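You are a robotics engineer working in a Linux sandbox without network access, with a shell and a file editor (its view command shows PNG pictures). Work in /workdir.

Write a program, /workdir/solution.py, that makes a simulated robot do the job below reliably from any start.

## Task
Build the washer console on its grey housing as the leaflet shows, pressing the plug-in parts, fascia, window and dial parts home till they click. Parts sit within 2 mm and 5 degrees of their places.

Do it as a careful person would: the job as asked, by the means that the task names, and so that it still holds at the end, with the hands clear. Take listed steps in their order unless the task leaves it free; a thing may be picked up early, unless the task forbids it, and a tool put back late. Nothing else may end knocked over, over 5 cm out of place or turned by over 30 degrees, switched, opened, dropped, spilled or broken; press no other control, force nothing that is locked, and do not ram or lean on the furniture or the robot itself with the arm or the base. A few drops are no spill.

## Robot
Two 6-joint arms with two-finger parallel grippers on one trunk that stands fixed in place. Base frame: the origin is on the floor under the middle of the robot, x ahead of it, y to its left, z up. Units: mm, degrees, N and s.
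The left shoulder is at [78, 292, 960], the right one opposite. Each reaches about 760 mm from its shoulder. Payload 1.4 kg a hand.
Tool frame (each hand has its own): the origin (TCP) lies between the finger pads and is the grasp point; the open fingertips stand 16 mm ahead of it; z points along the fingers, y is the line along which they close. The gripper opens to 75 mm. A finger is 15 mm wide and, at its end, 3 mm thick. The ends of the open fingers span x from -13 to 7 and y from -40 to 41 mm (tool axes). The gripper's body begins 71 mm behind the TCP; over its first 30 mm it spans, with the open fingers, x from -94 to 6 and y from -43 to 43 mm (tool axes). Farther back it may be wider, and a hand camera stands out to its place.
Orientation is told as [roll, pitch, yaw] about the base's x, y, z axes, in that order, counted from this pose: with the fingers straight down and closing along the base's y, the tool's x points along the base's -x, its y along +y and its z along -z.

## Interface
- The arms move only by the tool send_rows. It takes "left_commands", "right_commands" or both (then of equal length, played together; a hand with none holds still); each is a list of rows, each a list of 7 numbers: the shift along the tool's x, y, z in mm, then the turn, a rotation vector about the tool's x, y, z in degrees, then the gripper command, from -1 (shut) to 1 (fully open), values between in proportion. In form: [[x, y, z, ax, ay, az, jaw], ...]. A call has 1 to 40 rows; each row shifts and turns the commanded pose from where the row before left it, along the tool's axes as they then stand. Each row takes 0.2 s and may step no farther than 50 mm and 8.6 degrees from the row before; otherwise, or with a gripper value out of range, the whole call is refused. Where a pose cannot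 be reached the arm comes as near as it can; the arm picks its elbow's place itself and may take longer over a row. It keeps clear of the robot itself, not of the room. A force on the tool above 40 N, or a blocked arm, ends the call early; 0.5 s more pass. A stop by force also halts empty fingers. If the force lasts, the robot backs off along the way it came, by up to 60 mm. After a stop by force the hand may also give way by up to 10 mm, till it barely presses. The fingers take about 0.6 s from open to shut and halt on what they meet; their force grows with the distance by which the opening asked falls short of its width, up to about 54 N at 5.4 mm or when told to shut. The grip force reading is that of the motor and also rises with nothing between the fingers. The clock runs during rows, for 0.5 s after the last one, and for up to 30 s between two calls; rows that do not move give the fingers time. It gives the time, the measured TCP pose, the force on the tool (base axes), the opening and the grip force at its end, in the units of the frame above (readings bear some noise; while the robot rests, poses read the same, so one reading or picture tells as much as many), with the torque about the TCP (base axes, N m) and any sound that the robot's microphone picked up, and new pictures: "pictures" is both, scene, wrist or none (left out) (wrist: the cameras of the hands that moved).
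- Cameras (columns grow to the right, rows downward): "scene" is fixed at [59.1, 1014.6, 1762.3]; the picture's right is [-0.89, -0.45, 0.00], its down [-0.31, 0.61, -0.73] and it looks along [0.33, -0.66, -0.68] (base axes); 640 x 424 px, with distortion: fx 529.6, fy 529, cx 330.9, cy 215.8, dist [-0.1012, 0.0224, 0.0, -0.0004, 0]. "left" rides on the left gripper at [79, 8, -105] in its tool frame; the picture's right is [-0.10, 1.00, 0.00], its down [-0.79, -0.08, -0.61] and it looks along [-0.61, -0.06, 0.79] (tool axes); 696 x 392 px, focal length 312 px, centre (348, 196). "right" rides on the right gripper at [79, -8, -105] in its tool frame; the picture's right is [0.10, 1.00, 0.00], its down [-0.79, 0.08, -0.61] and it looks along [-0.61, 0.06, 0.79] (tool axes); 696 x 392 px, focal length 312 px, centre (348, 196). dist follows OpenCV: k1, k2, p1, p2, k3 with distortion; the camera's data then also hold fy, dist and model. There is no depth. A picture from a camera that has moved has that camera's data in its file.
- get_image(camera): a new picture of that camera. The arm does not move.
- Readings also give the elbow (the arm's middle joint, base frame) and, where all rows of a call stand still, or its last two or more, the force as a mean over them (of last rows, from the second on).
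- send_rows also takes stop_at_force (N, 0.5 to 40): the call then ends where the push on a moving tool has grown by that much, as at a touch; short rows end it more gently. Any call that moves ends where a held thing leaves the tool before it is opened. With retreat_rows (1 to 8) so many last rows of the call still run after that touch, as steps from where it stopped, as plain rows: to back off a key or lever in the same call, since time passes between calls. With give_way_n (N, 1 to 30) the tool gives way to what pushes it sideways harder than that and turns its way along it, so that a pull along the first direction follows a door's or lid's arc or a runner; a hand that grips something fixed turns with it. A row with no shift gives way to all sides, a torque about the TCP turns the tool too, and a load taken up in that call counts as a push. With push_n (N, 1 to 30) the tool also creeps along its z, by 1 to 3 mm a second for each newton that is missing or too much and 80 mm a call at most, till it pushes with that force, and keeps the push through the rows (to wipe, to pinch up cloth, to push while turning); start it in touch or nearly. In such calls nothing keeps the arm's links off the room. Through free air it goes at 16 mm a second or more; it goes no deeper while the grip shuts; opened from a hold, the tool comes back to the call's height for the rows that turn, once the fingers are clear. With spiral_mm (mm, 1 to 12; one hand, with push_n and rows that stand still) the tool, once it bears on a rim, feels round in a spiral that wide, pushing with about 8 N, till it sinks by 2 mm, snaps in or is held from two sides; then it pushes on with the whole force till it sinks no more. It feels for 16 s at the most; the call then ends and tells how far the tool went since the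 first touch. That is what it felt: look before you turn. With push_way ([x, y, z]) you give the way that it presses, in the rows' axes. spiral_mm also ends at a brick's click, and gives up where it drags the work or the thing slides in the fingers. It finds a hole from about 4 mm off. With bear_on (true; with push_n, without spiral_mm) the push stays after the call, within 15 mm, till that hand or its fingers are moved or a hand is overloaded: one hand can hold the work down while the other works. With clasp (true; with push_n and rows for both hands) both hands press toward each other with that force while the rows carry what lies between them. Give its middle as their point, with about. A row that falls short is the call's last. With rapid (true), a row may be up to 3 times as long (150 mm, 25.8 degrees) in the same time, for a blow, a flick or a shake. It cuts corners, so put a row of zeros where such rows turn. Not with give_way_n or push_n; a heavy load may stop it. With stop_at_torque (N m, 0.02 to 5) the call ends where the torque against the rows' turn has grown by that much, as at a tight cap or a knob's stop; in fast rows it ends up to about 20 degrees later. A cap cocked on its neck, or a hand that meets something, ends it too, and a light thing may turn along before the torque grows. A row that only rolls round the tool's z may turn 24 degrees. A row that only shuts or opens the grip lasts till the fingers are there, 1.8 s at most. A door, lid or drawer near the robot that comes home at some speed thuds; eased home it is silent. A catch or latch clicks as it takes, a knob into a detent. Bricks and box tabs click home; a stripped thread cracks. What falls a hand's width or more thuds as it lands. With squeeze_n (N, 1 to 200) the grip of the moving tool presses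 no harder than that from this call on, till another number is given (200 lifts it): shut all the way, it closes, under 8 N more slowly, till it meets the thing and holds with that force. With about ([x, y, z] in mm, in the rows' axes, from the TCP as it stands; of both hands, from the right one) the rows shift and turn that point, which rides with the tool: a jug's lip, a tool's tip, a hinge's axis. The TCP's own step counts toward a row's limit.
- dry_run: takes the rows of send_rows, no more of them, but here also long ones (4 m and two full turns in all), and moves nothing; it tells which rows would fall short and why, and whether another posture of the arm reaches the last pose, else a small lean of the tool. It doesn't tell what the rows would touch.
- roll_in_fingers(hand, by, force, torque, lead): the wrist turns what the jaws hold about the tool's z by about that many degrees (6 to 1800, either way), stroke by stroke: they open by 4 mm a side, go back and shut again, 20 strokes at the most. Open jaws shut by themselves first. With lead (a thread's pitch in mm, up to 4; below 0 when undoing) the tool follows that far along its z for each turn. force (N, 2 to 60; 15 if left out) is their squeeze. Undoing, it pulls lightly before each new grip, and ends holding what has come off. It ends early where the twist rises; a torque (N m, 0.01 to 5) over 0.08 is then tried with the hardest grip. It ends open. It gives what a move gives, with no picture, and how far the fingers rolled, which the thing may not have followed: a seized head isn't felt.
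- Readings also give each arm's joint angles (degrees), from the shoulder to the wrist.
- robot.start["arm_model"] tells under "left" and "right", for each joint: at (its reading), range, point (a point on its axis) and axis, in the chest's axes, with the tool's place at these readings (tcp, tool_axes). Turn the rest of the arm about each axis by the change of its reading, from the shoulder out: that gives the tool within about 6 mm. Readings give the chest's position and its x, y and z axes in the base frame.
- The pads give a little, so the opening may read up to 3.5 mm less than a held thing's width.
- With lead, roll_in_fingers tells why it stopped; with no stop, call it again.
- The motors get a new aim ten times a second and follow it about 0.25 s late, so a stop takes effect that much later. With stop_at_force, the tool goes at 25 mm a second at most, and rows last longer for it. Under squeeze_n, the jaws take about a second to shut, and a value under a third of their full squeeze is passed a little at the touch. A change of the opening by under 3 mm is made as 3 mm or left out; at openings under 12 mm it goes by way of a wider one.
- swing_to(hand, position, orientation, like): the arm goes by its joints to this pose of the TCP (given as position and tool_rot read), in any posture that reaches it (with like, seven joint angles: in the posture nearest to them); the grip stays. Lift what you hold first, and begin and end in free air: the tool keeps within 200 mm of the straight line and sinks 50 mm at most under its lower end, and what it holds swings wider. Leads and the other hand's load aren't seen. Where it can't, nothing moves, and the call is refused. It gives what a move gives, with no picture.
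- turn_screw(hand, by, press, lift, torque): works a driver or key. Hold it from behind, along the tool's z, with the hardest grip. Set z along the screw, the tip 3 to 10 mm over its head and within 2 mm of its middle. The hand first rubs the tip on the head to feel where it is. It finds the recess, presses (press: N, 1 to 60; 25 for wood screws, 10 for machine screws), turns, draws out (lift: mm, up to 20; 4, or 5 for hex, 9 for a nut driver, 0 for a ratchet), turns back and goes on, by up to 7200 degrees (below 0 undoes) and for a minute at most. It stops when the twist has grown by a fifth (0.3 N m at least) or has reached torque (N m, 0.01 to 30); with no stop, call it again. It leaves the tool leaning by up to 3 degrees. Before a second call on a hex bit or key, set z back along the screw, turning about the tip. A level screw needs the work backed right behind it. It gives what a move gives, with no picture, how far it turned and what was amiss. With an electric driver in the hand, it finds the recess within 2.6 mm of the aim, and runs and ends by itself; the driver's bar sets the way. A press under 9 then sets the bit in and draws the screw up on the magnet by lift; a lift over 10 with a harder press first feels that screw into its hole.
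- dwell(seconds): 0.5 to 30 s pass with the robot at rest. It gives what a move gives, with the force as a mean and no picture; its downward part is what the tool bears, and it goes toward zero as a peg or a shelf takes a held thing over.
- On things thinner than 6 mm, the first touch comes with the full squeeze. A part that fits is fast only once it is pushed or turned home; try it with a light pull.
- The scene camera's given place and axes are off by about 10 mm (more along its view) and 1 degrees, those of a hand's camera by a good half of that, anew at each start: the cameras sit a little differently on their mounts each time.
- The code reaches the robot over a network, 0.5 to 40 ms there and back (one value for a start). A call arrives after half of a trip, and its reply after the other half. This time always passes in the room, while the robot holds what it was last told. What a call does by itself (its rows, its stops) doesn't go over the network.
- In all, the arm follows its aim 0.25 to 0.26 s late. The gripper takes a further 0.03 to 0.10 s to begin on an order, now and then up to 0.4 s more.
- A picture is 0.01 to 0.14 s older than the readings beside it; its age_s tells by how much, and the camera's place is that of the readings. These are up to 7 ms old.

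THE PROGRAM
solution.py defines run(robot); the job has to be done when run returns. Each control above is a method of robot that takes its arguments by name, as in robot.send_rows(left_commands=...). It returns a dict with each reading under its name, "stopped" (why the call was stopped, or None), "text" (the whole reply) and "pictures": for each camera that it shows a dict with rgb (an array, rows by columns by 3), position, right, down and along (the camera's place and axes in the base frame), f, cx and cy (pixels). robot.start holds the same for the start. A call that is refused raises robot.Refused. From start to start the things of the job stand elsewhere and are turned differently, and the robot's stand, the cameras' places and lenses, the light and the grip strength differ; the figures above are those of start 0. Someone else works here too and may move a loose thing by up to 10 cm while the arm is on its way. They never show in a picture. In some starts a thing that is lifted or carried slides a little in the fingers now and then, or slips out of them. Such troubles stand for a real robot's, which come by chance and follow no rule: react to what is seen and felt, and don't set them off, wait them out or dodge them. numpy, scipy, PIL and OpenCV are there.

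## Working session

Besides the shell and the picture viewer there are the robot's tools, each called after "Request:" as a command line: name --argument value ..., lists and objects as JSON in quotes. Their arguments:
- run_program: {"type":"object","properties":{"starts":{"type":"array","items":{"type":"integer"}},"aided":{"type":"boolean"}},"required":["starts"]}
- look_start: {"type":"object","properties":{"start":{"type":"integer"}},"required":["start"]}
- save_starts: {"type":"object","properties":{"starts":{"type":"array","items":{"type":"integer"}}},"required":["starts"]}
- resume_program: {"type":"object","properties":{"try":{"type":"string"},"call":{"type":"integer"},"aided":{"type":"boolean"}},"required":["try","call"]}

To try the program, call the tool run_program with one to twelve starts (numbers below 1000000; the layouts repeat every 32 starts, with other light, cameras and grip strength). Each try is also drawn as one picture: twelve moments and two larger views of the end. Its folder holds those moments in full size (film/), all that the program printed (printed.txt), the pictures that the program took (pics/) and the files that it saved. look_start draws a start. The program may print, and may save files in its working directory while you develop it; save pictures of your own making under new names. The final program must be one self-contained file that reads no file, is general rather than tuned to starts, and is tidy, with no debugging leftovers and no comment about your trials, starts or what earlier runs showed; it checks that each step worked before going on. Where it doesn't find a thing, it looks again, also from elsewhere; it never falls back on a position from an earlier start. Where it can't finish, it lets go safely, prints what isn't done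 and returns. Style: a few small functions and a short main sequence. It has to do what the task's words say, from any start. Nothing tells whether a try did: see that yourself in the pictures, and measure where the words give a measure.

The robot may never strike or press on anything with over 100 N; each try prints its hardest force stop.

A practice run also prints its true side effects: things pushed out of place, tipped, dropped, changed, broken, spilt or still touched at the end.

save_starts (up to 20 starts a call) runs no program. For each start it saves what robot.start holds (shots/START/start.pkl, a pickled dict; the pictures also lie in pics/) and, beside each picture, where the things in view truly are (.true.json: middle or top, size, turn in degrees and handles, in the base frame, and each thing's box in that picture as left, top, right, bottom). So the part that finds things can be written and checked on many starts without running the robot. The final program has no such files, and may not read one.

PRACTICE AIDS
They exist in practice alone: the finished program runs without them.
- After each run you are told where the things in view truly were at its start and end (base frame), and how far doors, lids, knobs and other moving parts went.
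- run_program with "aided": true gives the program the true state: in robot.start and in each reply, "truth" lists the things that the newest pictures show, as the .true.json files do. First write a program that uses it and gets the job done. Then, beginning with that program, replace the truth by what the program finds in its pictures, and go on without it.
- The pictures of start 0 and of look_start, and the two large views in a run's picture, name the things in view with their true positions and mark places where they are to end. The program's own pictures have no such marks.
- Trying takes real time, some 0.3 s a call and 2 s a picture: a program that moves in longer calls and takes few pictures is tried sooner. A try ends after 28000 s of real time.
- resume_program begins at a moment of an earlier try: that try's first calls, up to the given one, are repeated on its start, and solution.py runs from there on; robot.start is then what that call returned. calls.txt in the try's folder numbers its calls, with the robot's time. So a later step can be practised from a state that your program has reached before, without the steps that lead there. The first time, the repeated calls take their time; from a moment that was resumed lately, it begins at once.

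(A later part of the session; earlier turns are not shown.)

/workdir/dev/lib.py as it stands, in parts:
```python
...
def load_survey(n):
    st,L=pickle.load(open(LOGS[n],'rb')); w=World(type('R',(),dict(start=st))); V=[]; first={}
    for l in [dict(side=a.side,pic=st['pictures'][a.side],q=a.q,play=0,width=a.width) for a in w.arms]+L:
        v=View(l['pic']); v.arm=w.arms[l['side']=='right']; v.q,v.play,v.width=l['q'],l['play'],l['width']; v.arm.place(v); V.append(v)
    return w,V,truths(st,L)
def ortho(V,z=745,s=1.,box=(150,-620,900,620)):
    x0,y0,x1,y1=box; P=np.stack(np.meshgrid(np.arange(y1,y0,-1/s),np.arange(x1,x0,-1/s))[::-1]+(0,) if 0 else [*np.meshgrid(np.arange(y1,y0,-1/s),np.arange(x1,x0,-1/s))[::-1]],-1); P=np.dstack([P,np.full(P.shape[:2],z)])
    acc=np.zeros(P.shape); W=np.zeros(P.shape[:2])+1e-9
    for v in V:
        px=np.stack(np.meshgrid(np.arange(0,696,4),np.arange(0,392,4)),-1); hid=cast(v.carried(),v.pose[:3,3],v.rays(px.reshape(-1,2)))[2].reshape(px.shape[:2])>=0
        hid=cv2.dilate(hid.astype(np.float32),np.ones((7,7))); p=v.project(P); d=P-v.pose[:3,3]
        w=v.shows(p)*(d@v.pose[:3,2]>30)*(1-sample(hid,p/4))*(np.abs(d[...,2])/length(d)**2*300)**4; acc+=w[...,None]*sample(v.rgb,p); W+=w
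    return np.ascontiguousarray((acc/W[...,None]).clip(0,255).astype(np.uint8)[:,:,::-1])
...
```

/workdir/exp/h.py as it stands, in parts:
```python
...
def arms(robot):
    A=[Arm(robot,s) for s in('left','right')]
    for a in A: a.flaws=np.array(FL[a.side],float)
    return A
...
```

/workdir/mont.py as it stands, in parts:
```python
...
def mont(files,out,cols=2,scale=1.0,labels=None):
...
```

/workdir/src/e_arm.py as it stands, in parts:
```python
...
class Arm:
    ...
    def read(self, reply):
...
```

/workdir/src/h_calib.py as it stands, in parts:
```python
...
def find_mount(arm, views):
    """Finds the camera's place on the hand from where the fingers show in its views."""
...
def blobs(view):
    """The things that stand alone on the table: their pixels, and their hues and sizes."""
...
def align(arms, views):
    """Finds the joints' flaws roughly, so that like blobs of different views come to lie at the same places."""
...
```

```bash
cd /workdir && cat src/h_calib.py src/i_find.py dev/harness.py dev/lib.py exp/cur.py /tmp/t.py solution.py dev/pr.sh
```

```text
# ---------------------------------------------------------------- calibration

FLAW_DOUBT = np.array([2, 2, 2, 2, 2, 2, 0.7, 1, 1])


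def find_mount(arm, views):
    """Finds the camera's place on the hand from where the fingers show in its views."""
    tool, nominal = shift(z=3000) @ DOWN, arm.mount()
    fingers = [Body(finger_solids(view.width), tool) for view in views]
    for view in views:
        view.pose = tool @ nominal
    free, best = Free(views, np.array([6, 6, 6, 0.4, 0.4, 0.4]), tool @ shift(*nominal[:3, 3])), (0, None)
    for back in range(-15, 16, 5):
        free.nudge(np.r_[back * nominal[:3, 2], 0, 0, 0] - free.value)
        pixels, share = best_shift([Outline(views[0], fingers[0], riders=False)], 40, 2)
        best = max(best, (share, tuple(free.value[:3] - nominal[:3, :2] @ pixels * (95 - back) / views[0].focal[0])))
    free.nudge(np.r_[best[1], 0, 0, 0] - free.value)
    for reaches in ((10, 8, 6), (4, 3, 2, 2)):
        fit([Outline(view, body, riders=False) for view, body in zip(views, fingers)], [free], reaches)
    arm.flaws[9:] = untwist(inv(free.frame) @ views[0].pose @ inv(nominal) @ shift(*nominal[:3, 3]))
    for view in views:
        arm.place(view)


class Flaws:
    """Lets the flaws of an arm's joints change in a fit, and its views with them."""

    def __init__(self, arm, views):
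        self.arm, self.views = arm, [view for view in views if view.arm is arm]
        self.sigma, self.value = FLAW_DOUBT, arm.flaws[:9] - USUAL_FLAWS[:9]

    def tools(self, step):
        kept = self.arm.flaws.copy()
        self.arm.flaws[:9] += step
        poses = [self.arm.tool_at(view.q, view.play) for view in self.views]
        self.arm.flaws = kept
        return poses

    def nudge(self, step):
        for view, before, after in zip(self.views, self.tools(0), self.tools(step)):
            view.pose = after @ inv(before) @ view.pose
        self.value = self.value + step
        self.arm.flaws[:9] += step

    def motions(self):
        now, *nudged = (self.tools(step) for step in np.eye(10, 9, -1) * 0.01)
        return {view: np.array([untwist(tools[i] @ inv(now[i])) for tools in nudged]).T * 100
                for i, view in enumerate(self.views)}


def blobs(view):
    """The things that stand alone on the table: their pixels, and their hues and sizes."""
    odd = (unlike(cv2.GaussianBlur(view.hues, (0, 0), 1), BLUE_TOP) > 0.7).astype(np.uint8)
    _, labels, boxes, middles = cv2.connectedComponentsWithStats(cv2.morphologyEx(odd, cv2.MORPH_OPEN, np.ones((3, 3))))
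    far = length(view.on_level(middles, TABLE) - view.pose[:3, 3])
    size = np.sqrt(boxes[:, 4]) * far / view.focal[0]
    alone = np.flatnonzero(view.shows(boxes[:, :2], 1) & view.shows(boxes[:, :2] + boxes[:, 2:4], 0) & (size > 11) & (far < 650))
    return middles[alone], np.array([[*view.hues[labels == i].mean(0)[:2], np.log(size[i])] for i in alone]).reshape(-1, 3)


def align(arms, views):
    """Finds the joints' flaws roughly, so that like blobs of different views come to lie at the same places."""
    pixels, looks = zip(*map(blobs, views))
    source, looks = np.repeat(np.arange(len(views)), [len(some) for some in pixels]), np.vstack(looks)
    a, b = np.nonzero(source[:, None] < source)
    alike = np.exp(-0.5 * length((looks[a] - looks[b]) / ([0.1, 0.06, 0.2] + np.abs(looks[a]) * [0.2, 0.2, 0])) ** 2)
    frees = [Flaws(arm, views) for arm in arms]
    for spread in np.geomspace(60, 4, 16):
        points = np.vstack([view.on_level(some, TABLE + 10) for view, some in zip(views, pixels)])
        slope = np.vstack([view.rays(some) / view.rays(some)[:, 2:] for view, some in zip(views, pixels)])
        J = np.zeros((len(points), 3, 18))
        for free, columns in zip(frees, (slice(0, 9), slice(9, 18))):
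            for view, M in free.motions().items():
                own = source == views.index(view)
                J[own, :, columns] = M[:3] + np.cross(np.radians(M[3:].T), points[own, None]).transpose(0, 2, 1)
        J -= slope[:, :, None] * J[:, 2:]
        miss, rate = points[a] - points[b], J[a] - J[b]
        weight = alike * np.exp(-0.5 * (length(miss) / spread) ** 2) / (3 * spread ** 2)
        prior = np.tile(FLAW_DOUBT, 2) ** -2.0
        H = np.einsum("n,nij,nik->jk", weight, rate, rate) + np.diag(prior)
        g = np.einsum("n,nij,ni->j", weight, rate, miss) + prior * np.concatenate([free.value for free in frees])
        for free, step in zip(frees, np.split(np.linalg.solve(H, -g), 2)):
            free.nudge(step)


# ---------------------------------------------------------------- finding things

class Scan:
    """A view made ready for searching: how far each pixel sees, and how odd it looks for what is known to be there."""

    def __init__(self, view, known, hands=()):
        self.view, self.eye = view, view.pose[:3, 3]
        self.pixels = np.stack(np.meshgrid(*map(np.arange, view.size)), -1)
        self.rays = view.rays(self.pixels.reshape(-1, 2)).reshape(*self.pixels.shape[:2], 3)
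        self.depth = cast([], self.eye, self.rays.reshape(-1, 3))[0].reshape(self.rays.shape[:2]).astype(np.float32)
        self.odd = unlike(view.hues, BLUE_TOP).astype(np.float32)
        for body in [*view.carried(), *hands, *known]:
            self.add(body)

    def frame(self, body, margin=0):
        """The pixels around a body, as slices."""
        at = self.view.project(body.corners())
        low, high = (np.clip(end, 0, self.view.size).astype(int) for end in (at.min(0) - margin, at.max(0) + margin + 2))
        return slice(low[1], high[1]), slice(low[0], high[0])

    def add(self, body):
        """Takes a body as known. Nothing is looked for on the hands or on things that aren't modelled closely."""
        part = self.frame(body, 8)
        rays, depth, odd = self.rays[part], self.depth[part], self.odd[part]
        if odd.size:
            far, colour, which = (a.reshape(*odd.shape, -1) for a in cast([body], self.eye, rays.reshape(-1, 3)))
            on = ((which[..., 0] == 0) & (far[..., 0] < depth)).astype(np.uint8)
            if isinstance(body, Thing) and not body.kind.rough:
                depth[on > 0] = far[on > 0, 0]
                odd[on > 0] = ndimage.minimum_filter(unlike(self.view.hues[part], colour), 3)[on > 0] * 0.6
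                odd[widened(on, 2) > on] *= 0.4
            else:
                depth[widened(on, 7) > 0] = 0

    def gain(self, points, colour=None):
        """How odd the points look, less how unlike a colour; and which of them the view shows."""
        at, to = self.view.project(points), points - self.eye
        shown = self.view.shows(at, 0) & (to @ self.view.pose[:3, 2] > 30) & (length(to) < sample(self.depth, at) + 4)
        return (sample(self.odd, at) - (0 if colour is None else unlike(sample(self.view.hues, at), colour))) * shown, shown

    def worth(self, point):
        """How much the view counts for a place."""
        to = point - self.eye
        return np.abs(to[..., 2]) / length(to) * np.minimum(300 / length(to), 1) ** 2

    def match(self, thing, shifts):
        """For each shift of a thing: the gain over its outline, in square mm, and the area shown."""
        at, far = self.view.project(thing.corners()), length(thing.middle() - self.eye)
        stride = max(np.sqrt(np.prod(np.ptp(at, axis=0)) / 300), 0.8)
        grid = np.mgrid[tuple(slice(low, high, stride) for low, high in zip(at.min(0), at.max(0)))].reshape(2, -1).T
        rays = self.view.rays(grid)
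        depth, colour, which = cast([thing], self.eye, rays)
        if (which < 0).all():
            return np.zeros((2, len(shifts)))
        area = (stride * far / self.view.focal[0]) ** 2 * (rays @ self.view.pose[:3, 2]) ** 3
        on = which == 0
        return np.array(self.gain(self.eye + rays[on] * depth[on, None] + shifts[:, None], colour[on])) @ area[on]


def fused(scans, points, colour=None):
    """The mean gain at the points over all scans that show them, and how well they are shown."""
    total, weight = np.zeros((2,) + points.shape[:-1], np.float32)
    for scan in scans:
        gain, shown = scan.gain(points, colour)
        total += gain * scan.worth(points)
        weight += shown * scan.worth(points)
    return total / (weight + 0.05), weight


def candidates(scans, kind, points, odd):
    """Where on a grid of 2 mm the pictures show the colour and the size of a kind: places and headings."""
    total, (long, wide) = odd - 1, np.ptp(Body(kind.solids, np.eye(4)).corners()[:, :2], axis=0)
    total[odd > 0.25] = fused(scans, points[odd > 0.25], kind.colour)[0]
    total, long, wide = (total, long, wide) if long > 100 else (total.clip(0), wide, wide)
    span = np.arange(-int(kind.radius / 2) - 5, int(kind.radius / 2) + 6) * 2
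    offsets, yaws, fits = np.dstack(np.meshgrid(span, span, indexing="ij")), np.arange(0, 180, 3 if long > 100 else 180), []
    for yaw in yaws:
        outside = (np.abs(offsets @ turn(2, yaw)[:2, :2]) - np.array([long, wide]) / 2).max(-1)
        fits.append(cv2.filter2D(total, -1, (outside < 0) - 0.7 * (np.abs(outside - 5) < 5) * (long > 100), borderType=cv2.BORDER_CONSTANT))
    best = np.max(fits, axis=0)
    peaks = np.argwhere((best == ndimage.maximum_filter(best, 9)) & (best > 0.3 * best.max()) & (best > 0))
    peaks = sorted(map(tuple, peaks), key=lambda peak: -best[peak])[:2 if long > 100 else 4]
    return [(points[peak] - 5 * UP, yaws[np.argmax([fitted[peak] for fitted in fits])]) for peak in peaks]


def merit(scans, thing, shifts):
    """For each shift of a thing, its mean gain and its mean area in the scans."""
    weight = np.array([scan.worth(thing.middle()) for scan in scans])
    return np.tensordot(weight / weight.sum(), [scan.match(thing, shifts) for scan in scans], 1)


def best_pose(scans, name, place, heading_seen, known):
    """The best fit of a kind of thing near a place: its gain, its share of the area shown, and the thing."""
    kind, tried = KINDS[name], []
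    around = place + UP * min(kind.height, 12) + np.array([(x, y, 0) for x in (-0.6, 0, 0.6) for y in (-0.6, 0, 0.6)]) * kind.radius
    seen = [scan.gain(around[None], kind.colour)[1].mean() * scan.worth(place) for scan in scans]
    scans = [scans[i] for i in np.argsort(seen)[::-1][:4] if seen[i] > 0.2 * max(seen)]
    shifts = np.array([(x, y, 0) for x in range(-3, 4) for y in range(-3, 4)]) * np.clip(kind.radius / 8, 1.7, 3)
    for rest in kind.rests if scans else ():
        turns = kind.turns if abs(rest[2, 2]) > 0.98 else 1
        for yaw in np.arange(0, 360 / turns, 180 if kind.radius > 60 else 20):
            thing = Thing(name, shift(*place) @ turn(2, heading_seen + yaw) @ rest)
            gain = merit(scans, thing, shifts)[0]
            thing.pose = shift(*shifts[gain.argmax()]) @ thing.pose
            tried.append((gain.max(), thing))
    best = 0, 0, None
    for _, thing in sorted(tried, key=lambda pair: -pair[0])[:5]:
        free = Free([thing], lying_doubt(thing), shift(*thing.middle()))
        for reaches in ((5, 4, 3), (3, 2, 2)):
            outlines = [Outline(scan.view, thing, [body for body in known if length(body.middle() - place) < body.kind.radius + 80])
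                        for scan in scans]
            fit(outlines, [free], reaches)
        gain, area = merit(scans, thing, np.zeros((1, 3)))[:, 0]
        if gain * (1 + support(outlines, thing)) > best[0]:
            best = gain * (1 + support(outlines, thing)), gain / (area + 20), thing
    return best


def search(world, scans, names, area):
    """Looks for things in an area of the table, and adds those that it finds to the world. Gives the names left."""
    left, grid = [], np.dstack(np.meshgrid(*[np.arange(a, b, 2.0) for a, b in zip(*area)], indexing="ij"))
    names = sorted(names, key=lambda name: (KINDS[name].rough, KINDS[name].bulk), reverse=True)
    for large, some in itertools.groupby(names, lambda name: KINDS[name].radius > 60):
        top = Relief([thing for thing in world.things if not (large or thing.kind.rough)]).top[cell_of(grid)]
        points = np.dstack([grid, ndimage.median_filter(top, 5) + 5])
        odd = fused(scans, points)[0] * world.table[cell_of(grid)]
        for name in some:
            fits = [best_pose(scans, name, *spot, world.things) for spot in candidates(scans, KINDS[name], points, odd)]
            print(name,[(round(f[0]),round(float(f[1]),2),f[2] and f[2].middle().round()) for f in fits]) if VERBOSE else 0
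            _, share, thing = max(fits, key=lambda found: found[0], default=(0, 0, None))
            if share > 0.2:
                world.things.append(thing)
                for scan in scans:
                    scan.add(thing)
            else:
                left.append(name)
    return left


def map_table(world, scans):
    """Notes where the table top is, and where it is bare."""
    grid = np.dstack([*np.meshgrid(*[np.arange(0, n, 4) + c for n, c in zip(CELLS, CORNER)], indexing="ij"), np.full(CELLS // 4, TABLE)])
    odd, weight = fused(scans, grid)
    bare = cv2.morphologyEx(((odd < 0.4) & (weight > 0.05)).astype(np.uint8), cv2.MORPH_OPEN, np.ones((5, 5)))
    _, labels, sizes, _ = cv2.connectedComponentsWithStats(bare)
    wide = np.argwhere(np.isin(labels, 1 + np.flatnonzero(sizes[1:, 4] > 0.1 * sizes[1:, 4].max())))
    table = cv2.fillConvexPoly(np.zeros_like(bare), cv2.convexHull(wide[:, ::-1].astype(np.int32)), 1)
    world.table, world.bare = (np.kron(cells, np.ones((4, 4))) > 0 for cells in (cv2.erode(table, np.ones((3, 3))), bare & table))


def adjust(world, views):
    """Fits the joints' flaws and the things to all the views at once."""
    things = [thing for thing in world.things if not thing.kind.rough]
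    for reaches in ((6, 5, 4), (4, 3, 3), (3, 2, 2)):
        frees = [Flaws(arm, views) for arm in world.arms] + [Free([thing], lying_doubt(thing) * [8, 8, 1, 1, 1, 1], shift(*thing.middle())) for thing in things]
        frees += [Free([view], np.array([0.4, 0.4, 0.4, 0.1, 0.1, 0.1]), view.pose) for view in views]
        fit([outline for view in views for outline in outlines_in(view, things)], frees, reaches)
        for view in views:
            view.arm.place(view)
# dev only: logging, overlays, checkpoints
exec(open('/workdir/dev/lib.py').read())
class Spy:
    def __init__(s,robot,n=0): s.r=robot; s.n=n; s.start=robot.start; s.Refused=robot.Refused; s.truth=None
    def __getattr__(s,k):
        f=getattr(s.r,k)
        def g(**kw):
            s.n+=1; r=f(**kw)
            if k=='get_image': s.truth=r.get('truth'); s.pic=r['pictures'][kw['camera']]
            if k!='dry_run':
                extra={a:b for a,b in r.items() if not a.startswith(('left','right','chest')) and a not in('text','clock','pictures','truth','arm_model','stops so far') and not a.startswith('stopped in') and b}
                if extra: print('   #',s.n,k,extra)
            return r
        return g
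SHOT=[0]
def save_overlay(outs,tag=''):
    os.makedirs('my',exist_ok=True)
    for v in dict.fromkeys(o.view for o in outs):
        SHOT[0]+=1; cv2.imwrite(f'my/{SHOT[0]:03d}{tag}.jpg',draw(v,[o for o in outs if o.view is v]),[1,88])
_observe=observe
def observe(world,arms,*a,**k):
    t=time.process_time(); outs=_observe(world,arms,*a,**k); t=time.process_time()-t
    save_overlay(outs,'_%d'%arms[0].robot.n)
    print('  obs',SHOT[0],'call',arms[0].robot.n,*[f'{x.side[0]} drift {untwist(inv(x.tool_at(x.q,x.play))@x.tool())}' for x in arms],f'{t:.1f}s')
    return outs
def checkpoint(world,tag):
    st=dict(n=world.arms[0].robot.n,bare=np.packbits(world.bare),things=[(t.name,t.pose,world.things.index(t.host) if t.host else None) for t in world.things],
      arms=[{k:(world.things.index(v) if k=='held' and v else v) for k,v in a.__dict__.items() if k not in('robot','reply')} for a in world.arms])
    pickle.dump(st,open(f'cp_{st["n"]}.pkl','wb')); print('CHECKPOINT',tag,st['n'])
def restore(robot,path):
    st=pickle.load(open(path,'rb')); spy=Spy(robot,st['n']); w=World.__new__(World)
    w.things=[Thing(n,p) for n,p,h in st['things']]; w.bare=np.unpackbits(st['bare'])[:CELLS.prod()].reshape(CELLS).astype(bool)
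    for t,(n,p,h) in zip(w.things,st['things']): t.host=None if h is None else w.things[h]
    w.arms=[]
    for d in st['arms']:
        a=Arm.__new__(Arm); a.__dict__.update(d); a.robot=spy; a.held=None if d['held'] is None else w.things[d['held']]; w.arms.append(a)
    return w
def world1(robot):
    w=World(Spy(robot)); w.things=things1(); w.bare[170+200:640+200,1000-560:1000+560]=True
    FL=pickle.load(open('/workdir/dev/fl1.pkl','rb'))
    for a in w.arms: a.flaws=np.array(FL[a.side],float)
    return w
def say(a,tag,T=None):
    t=a.tool(); print(tag,a.robot.n,t[:3,3] if T is None else (t-T)[:3,3],'' if T is None else untwist(t@inv(T))[3:],'F',a.force,'w',a.width)
def rel(part,goal):
    return untwist(inv(goal)@part.pose)
def truth(a,name): print('   truth',[(t['name'],t['centre'],t['yaw'],t['tilt'],t['foot_top_z']) for t in a.robot.truth or [] if name in t['name']])
_ease=Arm.ease
def ease(self,pose,*a,**k):
    _ease(self,pose,*a,**k); say(self,'    ease',pose)
Arm.ease=ease
_grip=Arm.grip
def grip(self,*a,**k):
    T=self.tool(); _grip(self,*a,**k); say(self,'    grip',T)
Arm.grip=grip
_pressing=Arm.pressing
def pressing(self,pose,point,force):
    say(self,f'    press {force}',pose); return _pressing(self,pose,point,force)
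Arm.pressing=pressing
import glob,pickle,sys,os,time
for f in sorted(glob.glob('/workdir/src/[a-z]_*.py')): exec(compile(open(f).read(),f,'exec'))
sys.path.insert(0,'/workdir'); from mont import mont
np.set_printoptions(precision=2,suppress=True,linewidth=170)
def things1():
    N=['board','housing','fascia','key frame','red key','blue key','grey key','grey key','grey key','green key','light ring','buzzer','relay','relay','capacitor','display','rotor','knob','bezel','cap','window','plug tray','dial tray']
    T=[Thing(n,p) for n,p in zip(N,pickle.load(open('/workdir/dev/ob1.pkl','rb'))+pickle.load(open('/workdir/dev/ob2.pkl','rb')))]
    T[15].pose=shift(502,404,740)@turn(2,-46)@KINDS['display'].rests[0]
    T[16].pose=raised(T[16].pose,740-T[16].corners()[:,2].min())
    return T+[Thing('leaflet',shift(690,30,740)@turn(2,-90)),Thing('bin',shift(740,470,740)@turn(2,-90))]
def draw(view,outs,s=2,g=0.7):
    im=cv2.resize((255*(view.rgb.clip(0,255)/255)**g).astype(np.uint8)[:,:,::-1].copy(),None,fx=s,fy=s,interpolation=cv2.INTER_CUBIC)
    for o in outs:
        if not len(o.local): continue
        o.measure(2); m=o.misses()[0]; at=o.pixels()[0]
        for (x,y),w,e in zip((at+.5)*s-.5,o.weight,m):
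            cv2.circle(im,(int(round(x*8)),int(round(y*8))),8,(0,255,0) if w>.2 and abs(e)<.8 else (0,0,255),-1,cv2.LINE_AA,3)
    return im
class Fake:
    def __init__(s,n): s.start=pickle.load(open(f'/workdir/shots/{n}/start.pkl','rb'))
NAMES={'console housing':'housing','circuit board':'board','console fascia':'fascia','film capacitor':'capacitor','time display':'display','selector rotor':'rotor','display window':'window','dial bezel':'bezel','programme grip':'knob','centre cap':'cap','trim holder':'dial tray','parts holder':'plug tray'}
def truths(st,L):
    out={}
    for l in [st]+L:
        for t in l.get('truth') or []: out[t['name'],tuple(t['centre'])]=dict(t,kind=NAMES.get(t['name'],t['name'].replace(' push','')))
    return list(out.values())
LOGS={int(f.split('start')[1].split('/')[0]):f for f in sorted(glob.glob('/workdir/runs/03[12]*/log.pkl'))}
def load_survey(n):
    st,L=pickle.load(open(LOGS[n],'rb')); w=World(type('R',(),dict(start=st))); V=[]; first={}
    for l in [dict(side=a.side,pic=st['pictures'][a.side],q=a.q,play=0,width=a.width) for a in w.arms]+L:
        v=View(l['pic']); v.arm=w.arms[l['side']=='right']; v.q,v.play,v.width=l['q'],l['play'],l['width']; v.arm.place(v); V.append(v)
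    return w,V,truths(st,L)
def ortho(V,z=745,s=1.,box=(150,-620,900,620)):
    x0,y0,x1,y1=box; P=np.stack(np.meshgrid(np.arange(y1,y0,-1/s),np.arange(x1,x0,-1/s))[::-1]+(0,) if 0 else [*np.meshgrid(np.arange(y1,y0,-1/s),np.arange(x1,x0,-1/s))[::-1]],-1); P=np.dstack([P,np.full(P.shape[:2],z)])
    acc=np.zeros(P.shape); W=np.zeros(P.shape[:2])+1e-9
    for v in V:
        px=np.stack(np.meshgrid(np.arange(0,696,4),np.arange(0,392,4)),-1); hid=cast(v.carried(),v.pose[:3,3],v.rays(px.reshape(-1,2)))[2].reshape(px.shape[:2])>=0
        hid=cv2.dilate(hid.astype(np.float32),np.ones((7,7))); p=v.project(P); d=P-v.pose[:3,3]
        w=v.shows(p)*(d@v.pose[:3,2]>30)*(1-sample(hid,p/4))*(np.abs(d[...,2])/length(d)**2*300)**4; acc+=w[...,None]*sample(v.rgb,p); W+=w
    return np.ascontiguousarray((acc/W[...,None]).clip(0,255).astype(np.uint8)[:,:,::-1])
VERBOSE=0
def check(w,T):
    out=[];E=[]
    for t in T:
        c=[x for x in w.things if x.name==t['kind']]
        if not c: out.append(f"MISSING {t['kind']}"); continue
        x=min(c,key=lambda x:length(x.middle()-t['centre'])); e=x.middle()-t['centre']; E.append(e)
    E=np.array(E); med=np.median(E,0)
    for t in T:
        c=[x for x in w.things if x.name==t['kind']]
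        if not c: continue
        x=min(c,key=lambda x:length(x.middle()-t['centre'])); e=x.middle()-t['centre']; tilt=angle(x.pose[:3,2],UP)
        dy=wrap(heading(x.pose[:3,0])-t['yaw']); dy=0 if x.kind.turns>2 else wrap(dy*x.kind.turns)/x.kind.turns
        if length(e-med)>3.5 or abs(tilt-t['tilt'])>6 or (abs(dy)>5 and abs(x.pose[2,0])<.5): out.append(f"{t['kind']} {e} tilt {tilt:.0f}/{t['tilt']} yaw {dy:.0f}")
    print('  median',med,'sd',np.median(np.abs(E-med),0)*1.48,*out,sep=' | ')
SURVEY=[(0,200,900,0,-20),(0,280,950,-30,0),(20,440,900,-90,-20),(-20,440,900,-60,0),(-35,330,860,0,40),(-20,440,1000,30,20),(0,360,950,30,0),(0,360,950,90,-20),(-20,360,950,90,-20)]
def run(robot):
    w=World(Spy(robot)); L=[]
    for arm in w.arms[::-1]: 
        travel(w,arm,park_pose(arm))
    for arm in w.arms:
        arm.jaw=-0.8
        for way,out,z,yaw,le in SURVEY:
            travel(w,arm,shift(60,300*arm.sign)@turn(2,way*arm.sign)@hand_pose((out,0,z),yaw*arm.sign,le))
            r=arm.robot.get_image(camera=arm.side)
            L.append(dict(side=arm.side,pic=r['pictures'][arm.side],q=arm.q,play=arm.play,width=arm.width,truth=r.get('truth'),other=w.other(arm).q))
        travel(w,arm,park_pose(arm))
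    pickle.dump((dict(robot.start),L),open('log.pkl','wb'))
exec(open('/workdir/dev/lib.py').read())
VERBOSE=len(sys.argv)==2
for n in map(int,sys.argv[1:]):
    w,V,T=load_survey(n); t=[time.time()]
    for a in w.arms: find_mount(a,[v for v in V if v.arm is a])
    align(w.arms,V); S=[Scan(v,[]) for v in V]; map_table(w,S); t.append(time.time())
    names=[s[0] for s in STEPS]+['housing','plug tray','dial tray','board rest','leaflet','bin']; area=((170,-640),(960,640))
    left=search(w,S,[x for x in names if KINDS[x].radius>60],area); t.append(time.time())
    adjust(w,V); t.append(time.time())
    S=[Scan(v,w.things) for v in V]; map_table(w,[Scan(v,[]) for v in V])
    left+=search(w,S,[x for x in names if KINDS[x].radius<60],area); t.append(time.time())
    adjust(w,V); t.append(time.time()); print(n,left,np.diff(t)); check(w,T)
    pickle.dump(([(x.name,x.pose) for x in w.things],[a.flaws for a in w.arms]),open(f'/workdir/dev/th{n}.pkl','wb'))
ims=[draw(v,outlines_in(v,w.things),1) for v in V]; mont([ims[i] for i in (2,6,7,11,12,14)],'v/a.png',2,1)
exec(open('/workdir/dev/harness.py').read())
exec(open('/workdir/exp/cur.py').read())
#!/bin/bash
d=$(ls -d /workdir/runs/* | tail -1); [ -n "$1" ] && d=$(ls -d /workdir/runs/$1*); echo $d; grep -v -E "${2:-  obs}" $d/printed.txt
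```

```bash
cd /workdir && ls runs | tail -20; ls shots | head -40; ls shots/0 shots/0/pics; cat shots/0/pics/*scene.true.json | head -60
```

```text
030_start0
030_start12
030_start17
030_start18
030_start2
030_start21
030_start25
030_start3
030_start31
030_start5
030_start7
030_start8
031_start3
032_start0
032_start12
032_start18
032_start31
032_start5
032_start7
032_start8
0
1
10
11
12
13
14
15
16
17
18
19
2
20
21
22
23
24
25
26
27
28
29
3
30
31
4
5
6
7
8
9
shots/0:
pics
start.pkl

shots/0/pics:
000_left.json
000_left.png
000_left.true.json
000_right.json
000_right.png
000_right.true.json
000_scene.json
000_scene.png
000_scene.true.json
{"time_s": 0.0, "things": [{"name": "console housing", "centre": [525.0, 98.0, 749.0], "size": [294.0, 60.0, 18.0], "yaw": -92.0, "tilt": 0, "foot_top_z": [740.0, 758.0], "box": [284, 204, 354, 281]}, {"name": "circuit board", "centre": [421.0, 101.0, 763.0], "size": [281.0, 47.0, 22.0], "yaw": -99.0, "tilt": 0, "foot_top_z": [752.0, 774.0], "box": [319, 217, 390, 287]}, {"name": "key frame", "centre": [644.0, 387.0, 746.0], "size": [147.0, 22.0, 12.0], "yaw": 55.0, "tilt": 0, "foot_top_z": [740.0, 752.0], "box": [196, 284, 255, 317]}, {"name": "red push key", "centre": [322.0, 87.0, 755.0], "size": [14.0, 14.0, 30.0], "yaw": 20.0, "tilt": 0, "foot_top_z": [740.0, 770.0], "box": [389, 252, 396, 263]}, {"name": "blue push key", "centre": [320.0, 34.0, 755.0], "size": [14.0, 14.0, 30.0], "yaw": -145.0, "tilt": 0, "foot_top_z": [740.0, 770.0], "box": [397, 239, 403, 250]}, {"name": "grey push key", "centre": [299.0, -25.0, 755.0], "size": [14.0, 14.0, 30.0], "yaw": 16.0, "tilt": 0, "foot_top_z": [740.0, 770.0], "box": [411, 228, 417, 238]}, {"name": "grey push key", "centre": [637.0, -159.0, 755.0], "size": [14.0, 14.0, 30.0], "yaw": 135.0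, "tilt": 0, "foot_top_z": [740.0, 770.0], "box": [323, 169, 327, 178]}, {"name": "grey push key", "centre": [314.0, 152.0, 755.0], "size": [14.0, 14.0, 30.0], "yaw": -109.0, "tilt": 0, "foot_top_z": [740.0, 770.0], "box": [383, 270, 389, 281]}, {"name": "green push key", "centre": [307.0, 203.0, 755.0], "size": [14.0, 14.0, 30.0], "yaw": 119.0, "tilt": 0, "foot_top_z": [740.0, 770.0], "box": [379, 286, 385, 297]}, {"name": "light ring", "centre": [464.0, -297.0, 751.0], "size": [42.0, 40.0, 22.0], "yaw": -50.0, "tilt": 0, "foot_top_z": [740.0, 762.0]}, {"name": "console fascia", "centre": [639.0, 110.0, 756.0], "size": [294.0, 60.0, 33.0], "yaw": -86.0, "tilt": 0, "foot_top_z": [740.0, 773.0], "box": [248, 189, 313, 271]}, {"name": "relay", "centre": [320.0, 255.0, 747.0], "size": [19.0, 15.0, 20.0], "yaw": 159.0, "tilt": 90, "foot_top_z": [740.0, 755.0], "box": [363, 301, 373, 313]}, {"name": "relay", "centre": [347.0, 299.0, 747.0], "size": [19.0, 15.0, 20.0], "yaw": 139.0, "tilt": 90, "foot_top_z": [740.0, 755.0], "box": [346, 311, 355, 321]}, {"name": "film capacitor", "centre": [582.0, 519.0, 745.0], "size": [18.0, 11.0, 20.0], "yaw": 115.0, "tilt": 90, "foot_top_z": [740.0, 751.0], "box": [212, 347, 222, 356]}, {"name": "buzzer", "centre": [403.0, 273.0, 748.0], "size": [14.0, 14.0, 16.0], "yaw": 99.0, "tilt": 0, "foot_top_z": [740.0, 756.0], "box": [332, 295, 338, 303]}, {"name": "time display", "centre": [429.0, 363.0, 746.0], "size": [50.0, 24.0, 16.0], "yaw": 144.0, "tilt": 22, "foot_top_z": [734.0, 757.0], "box": [299, 313, 318, 334]}]}
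```

View /workdir/start0/pics/000_scene.png

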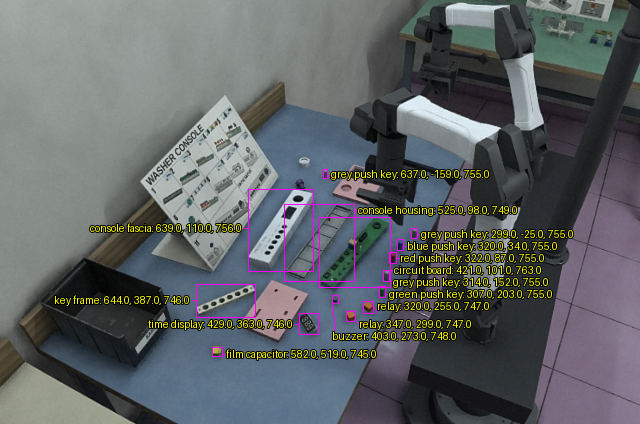

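```bash
cd /workdir && cat > /tmp/c.py <<'EOF'
exec(open('/workdir/dev/lib.py').read())
for n in map(int,sys.argv[1:]):
    w,V,T=load_survey(n); t=time.time()
    for a in w.arms: find_mount(a,[v for v in V if v.arm is a])
    align(w.arms,V); print(n,time.time()-t,[len(blobs(v)[0]) for v in V]); print(w.arms[0].flaws,w.arms[1].flaws,sep='\n')
    im=ortho(V)
    for t in T:
        x,y,z=t['centre']; cv2.drawMarker(im,(int(620-y),int(900-x)),(0,255,255),cv2.MARKER_CROSS,8)
    cv2.imwrite(f'v/o{n}.png',im)
EOF
python3 /tmp/c.py 3 0 5 7 8 12 18 31; cat mont.py; python3 - <<'EOF'
import sys; sys.path.insert(0,'/workdir'); from mont import mont
import cv2
mont([cv2.imread(f'/workdir/v/o{n}.png') for n in (3,0,5,7)],'/workdir/v/a.png',2,0.75)
EOF
```

```text
3 1.498621940612793 [7, 6, 2, 6, 1, 3, 4, 1, 3, 1, 3, 7, 12, 4, 4, 4, 3, 4, 6, 4]
[-1.19 -0.84 -1.04  1.9   2.4  -0.61  1.07  1.96  0.96 -7.91 -0.59  7.24 -0.01 -0.4  -0.62]
[ 1.96 -1.38 -0.47 -3.75 -0.53 -2.79  0.92  2.16  1.29  6.97  0.01 -7.14  0.04 -0.27  0.13]
0 1.6774938106536865 [11, 3, 4, 14, 5, 5, 2, 6, 2, 4, 4, 2, 6, 1, 7, 5, 3, 5, 4, 5]
[ 0.79 -0.52 -0.42 -0.42 -0.66  1.33  0.92  2.15  1.18 -9.39 -0.17  4.64  0.29  0.04 -0.51]
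[-0.96 -0.46  1.09  0.32 -0.74 -2.02  1.01  2.4   1.3   3.91  2.09 -2.4   0.43  0.22  0.77]
5 1.5645685195922852 [5, 8, 3, 8, 1, 6, 4, 3, 4, 5, 4, 3, 10, 4, 4, 6, 6, 2, 6, 4]
[-0.41  0.   -0.6   2.44  0.86 -0.15  1.1   2.22  1.16 -2.32 -1.72  1.97 -0.1   0.31 -0.56]
[ 0.1  -1.96  1.55  0.56 -0.21 -2.74  0.8   2.53  1.44  6.96  2.87  2.61 -0.36  0.22  0.58]
7 1.718404769897461 [8, 10, 5, 14, 6, 7, 7, 7, 2, 6, 5, 5, 8, 2, 6, 8, 2, 2, 2, 5]
[-1.55 -0.46 -0.31  1.62  0.22 -0.62  0.93  2.29  1.33 -2.39 -3.75  4.37 -0.31  0.16 -0.36]
[ 1.75 -0.56 -0.56 -1.72 -0.18 -0.13  0.97  1.84  0.92  3.63  1.49 -2.48 -0.05 -0.08 -0.07]
8 1.530085802078247 [5, 7, 6, 10, 5, 6, 1, 3, 3, 4, 6, 5, 8, 2, 8, 2, 2, 2, 2, 3]
[-0.56 -0.62 -0.62  1.69  0.69 -1.39  0.98  1.97  1.    0.08 -4.16  3.97 -0.13  0.12 -0.31]
[ 1.93 -0.65 -0.84 -1.23  1.49 -2.27  0.93  1.84  0.94  0.71  3.45 -0.06 -0.39 -0.18  0.41]
12 1.6726179122924805 [9, 2, 5, 8, 5, 6, 3, 4, 3, 6, 5, 3, 7, 1, 4, 5, 6, 5, 2, 4]
[-0.33 -0.43 -1.4  -0.76  0.6   0.08  0.88  1.84  0.93  0.09 -0.88 -1.1  -0.1   0.3  -0.25]
[ 0.63 -0.36 -1.39 -1.75  0.13 -0.48  0.82  1.69  0.88 -4.78 -1.68 -0.54 -0.14  0.05  0.08]
18 1.7378990650177002 [7, 8, 2, 5, 0, 6, 3, 4, 3, 2, 6, 4, 10, 5, 5, 2, 7, 4, 6, 6]
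[-0.96 -0.92  0.79  1.66  1.16 -2.38  1.09  2.17  1.08 -7.43  7.95  5.42  0.17  0.06 -0.33]
[ 1.68 -0.58 -0.49 -0.55  1.2   1.35  1.1   2.13  1.14  4.49  7.55 -1.54 -0.27 -0.51  0.44]
31 1.8547544479370117 [10, 11, 3, 8, 1, 7, 6, 2, 3, 1, 4, 6, 14, 7, 7, 2, 4, 1, 6, 7]
[ 1.03 -1.    0.4   0.3   1.61  0.33  1.02  2.06  1.02 -3.63  1.9  -2.15 -0.   -0.03 -0.36]
[-0.87 -0.39  0.23  1.73 -1.21  0.15  0.93  2.41  1.3  -1.14 -2.8   1.76  0.03  0.75  0.11]
import sys,cv2,numpy as np
def mont(files,out,cols=2,scale=1.0,labels=None):
    ims=[cv2.imread(f) if isinstance(f,str) else f for f in files]
    ims=[cv2.resize(i,None,fx=scale,fy=scale,interpolation=cv2.INTER_CUBIC if scale>1 else cv2.INTER_AREA) for i in ims]
    h=max(i.shape[0] for i in ims); w=max(i.shape[1] for i in ims)
    rows=(len(ims)+cols-1)//cols
    M=np.zeros((rows*h,cols*w,3),np.uint8)
    for k,i in enumerate(ims):
        i=i.copy()
        lab=labels[k] if labels else (files[k][-28:] if isinstance(files[k],str) else str(k))
        cv2.putText(i,lab,(3,12),cv2.FONT_HERSHEY_SIMPLEX,0.4,(0,255,255),1)
        M[k//cols*h:k//cols*h+i.shape[0],k%cols*w:k%cols*w+i.shape[1]]=i
    cv2.imwrite(out,M)
if __name__=='__main__':
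    mont(sys.argv[4:],sys.argv[1],int(sys.argv[2]),float(sys.argv[3]))
```

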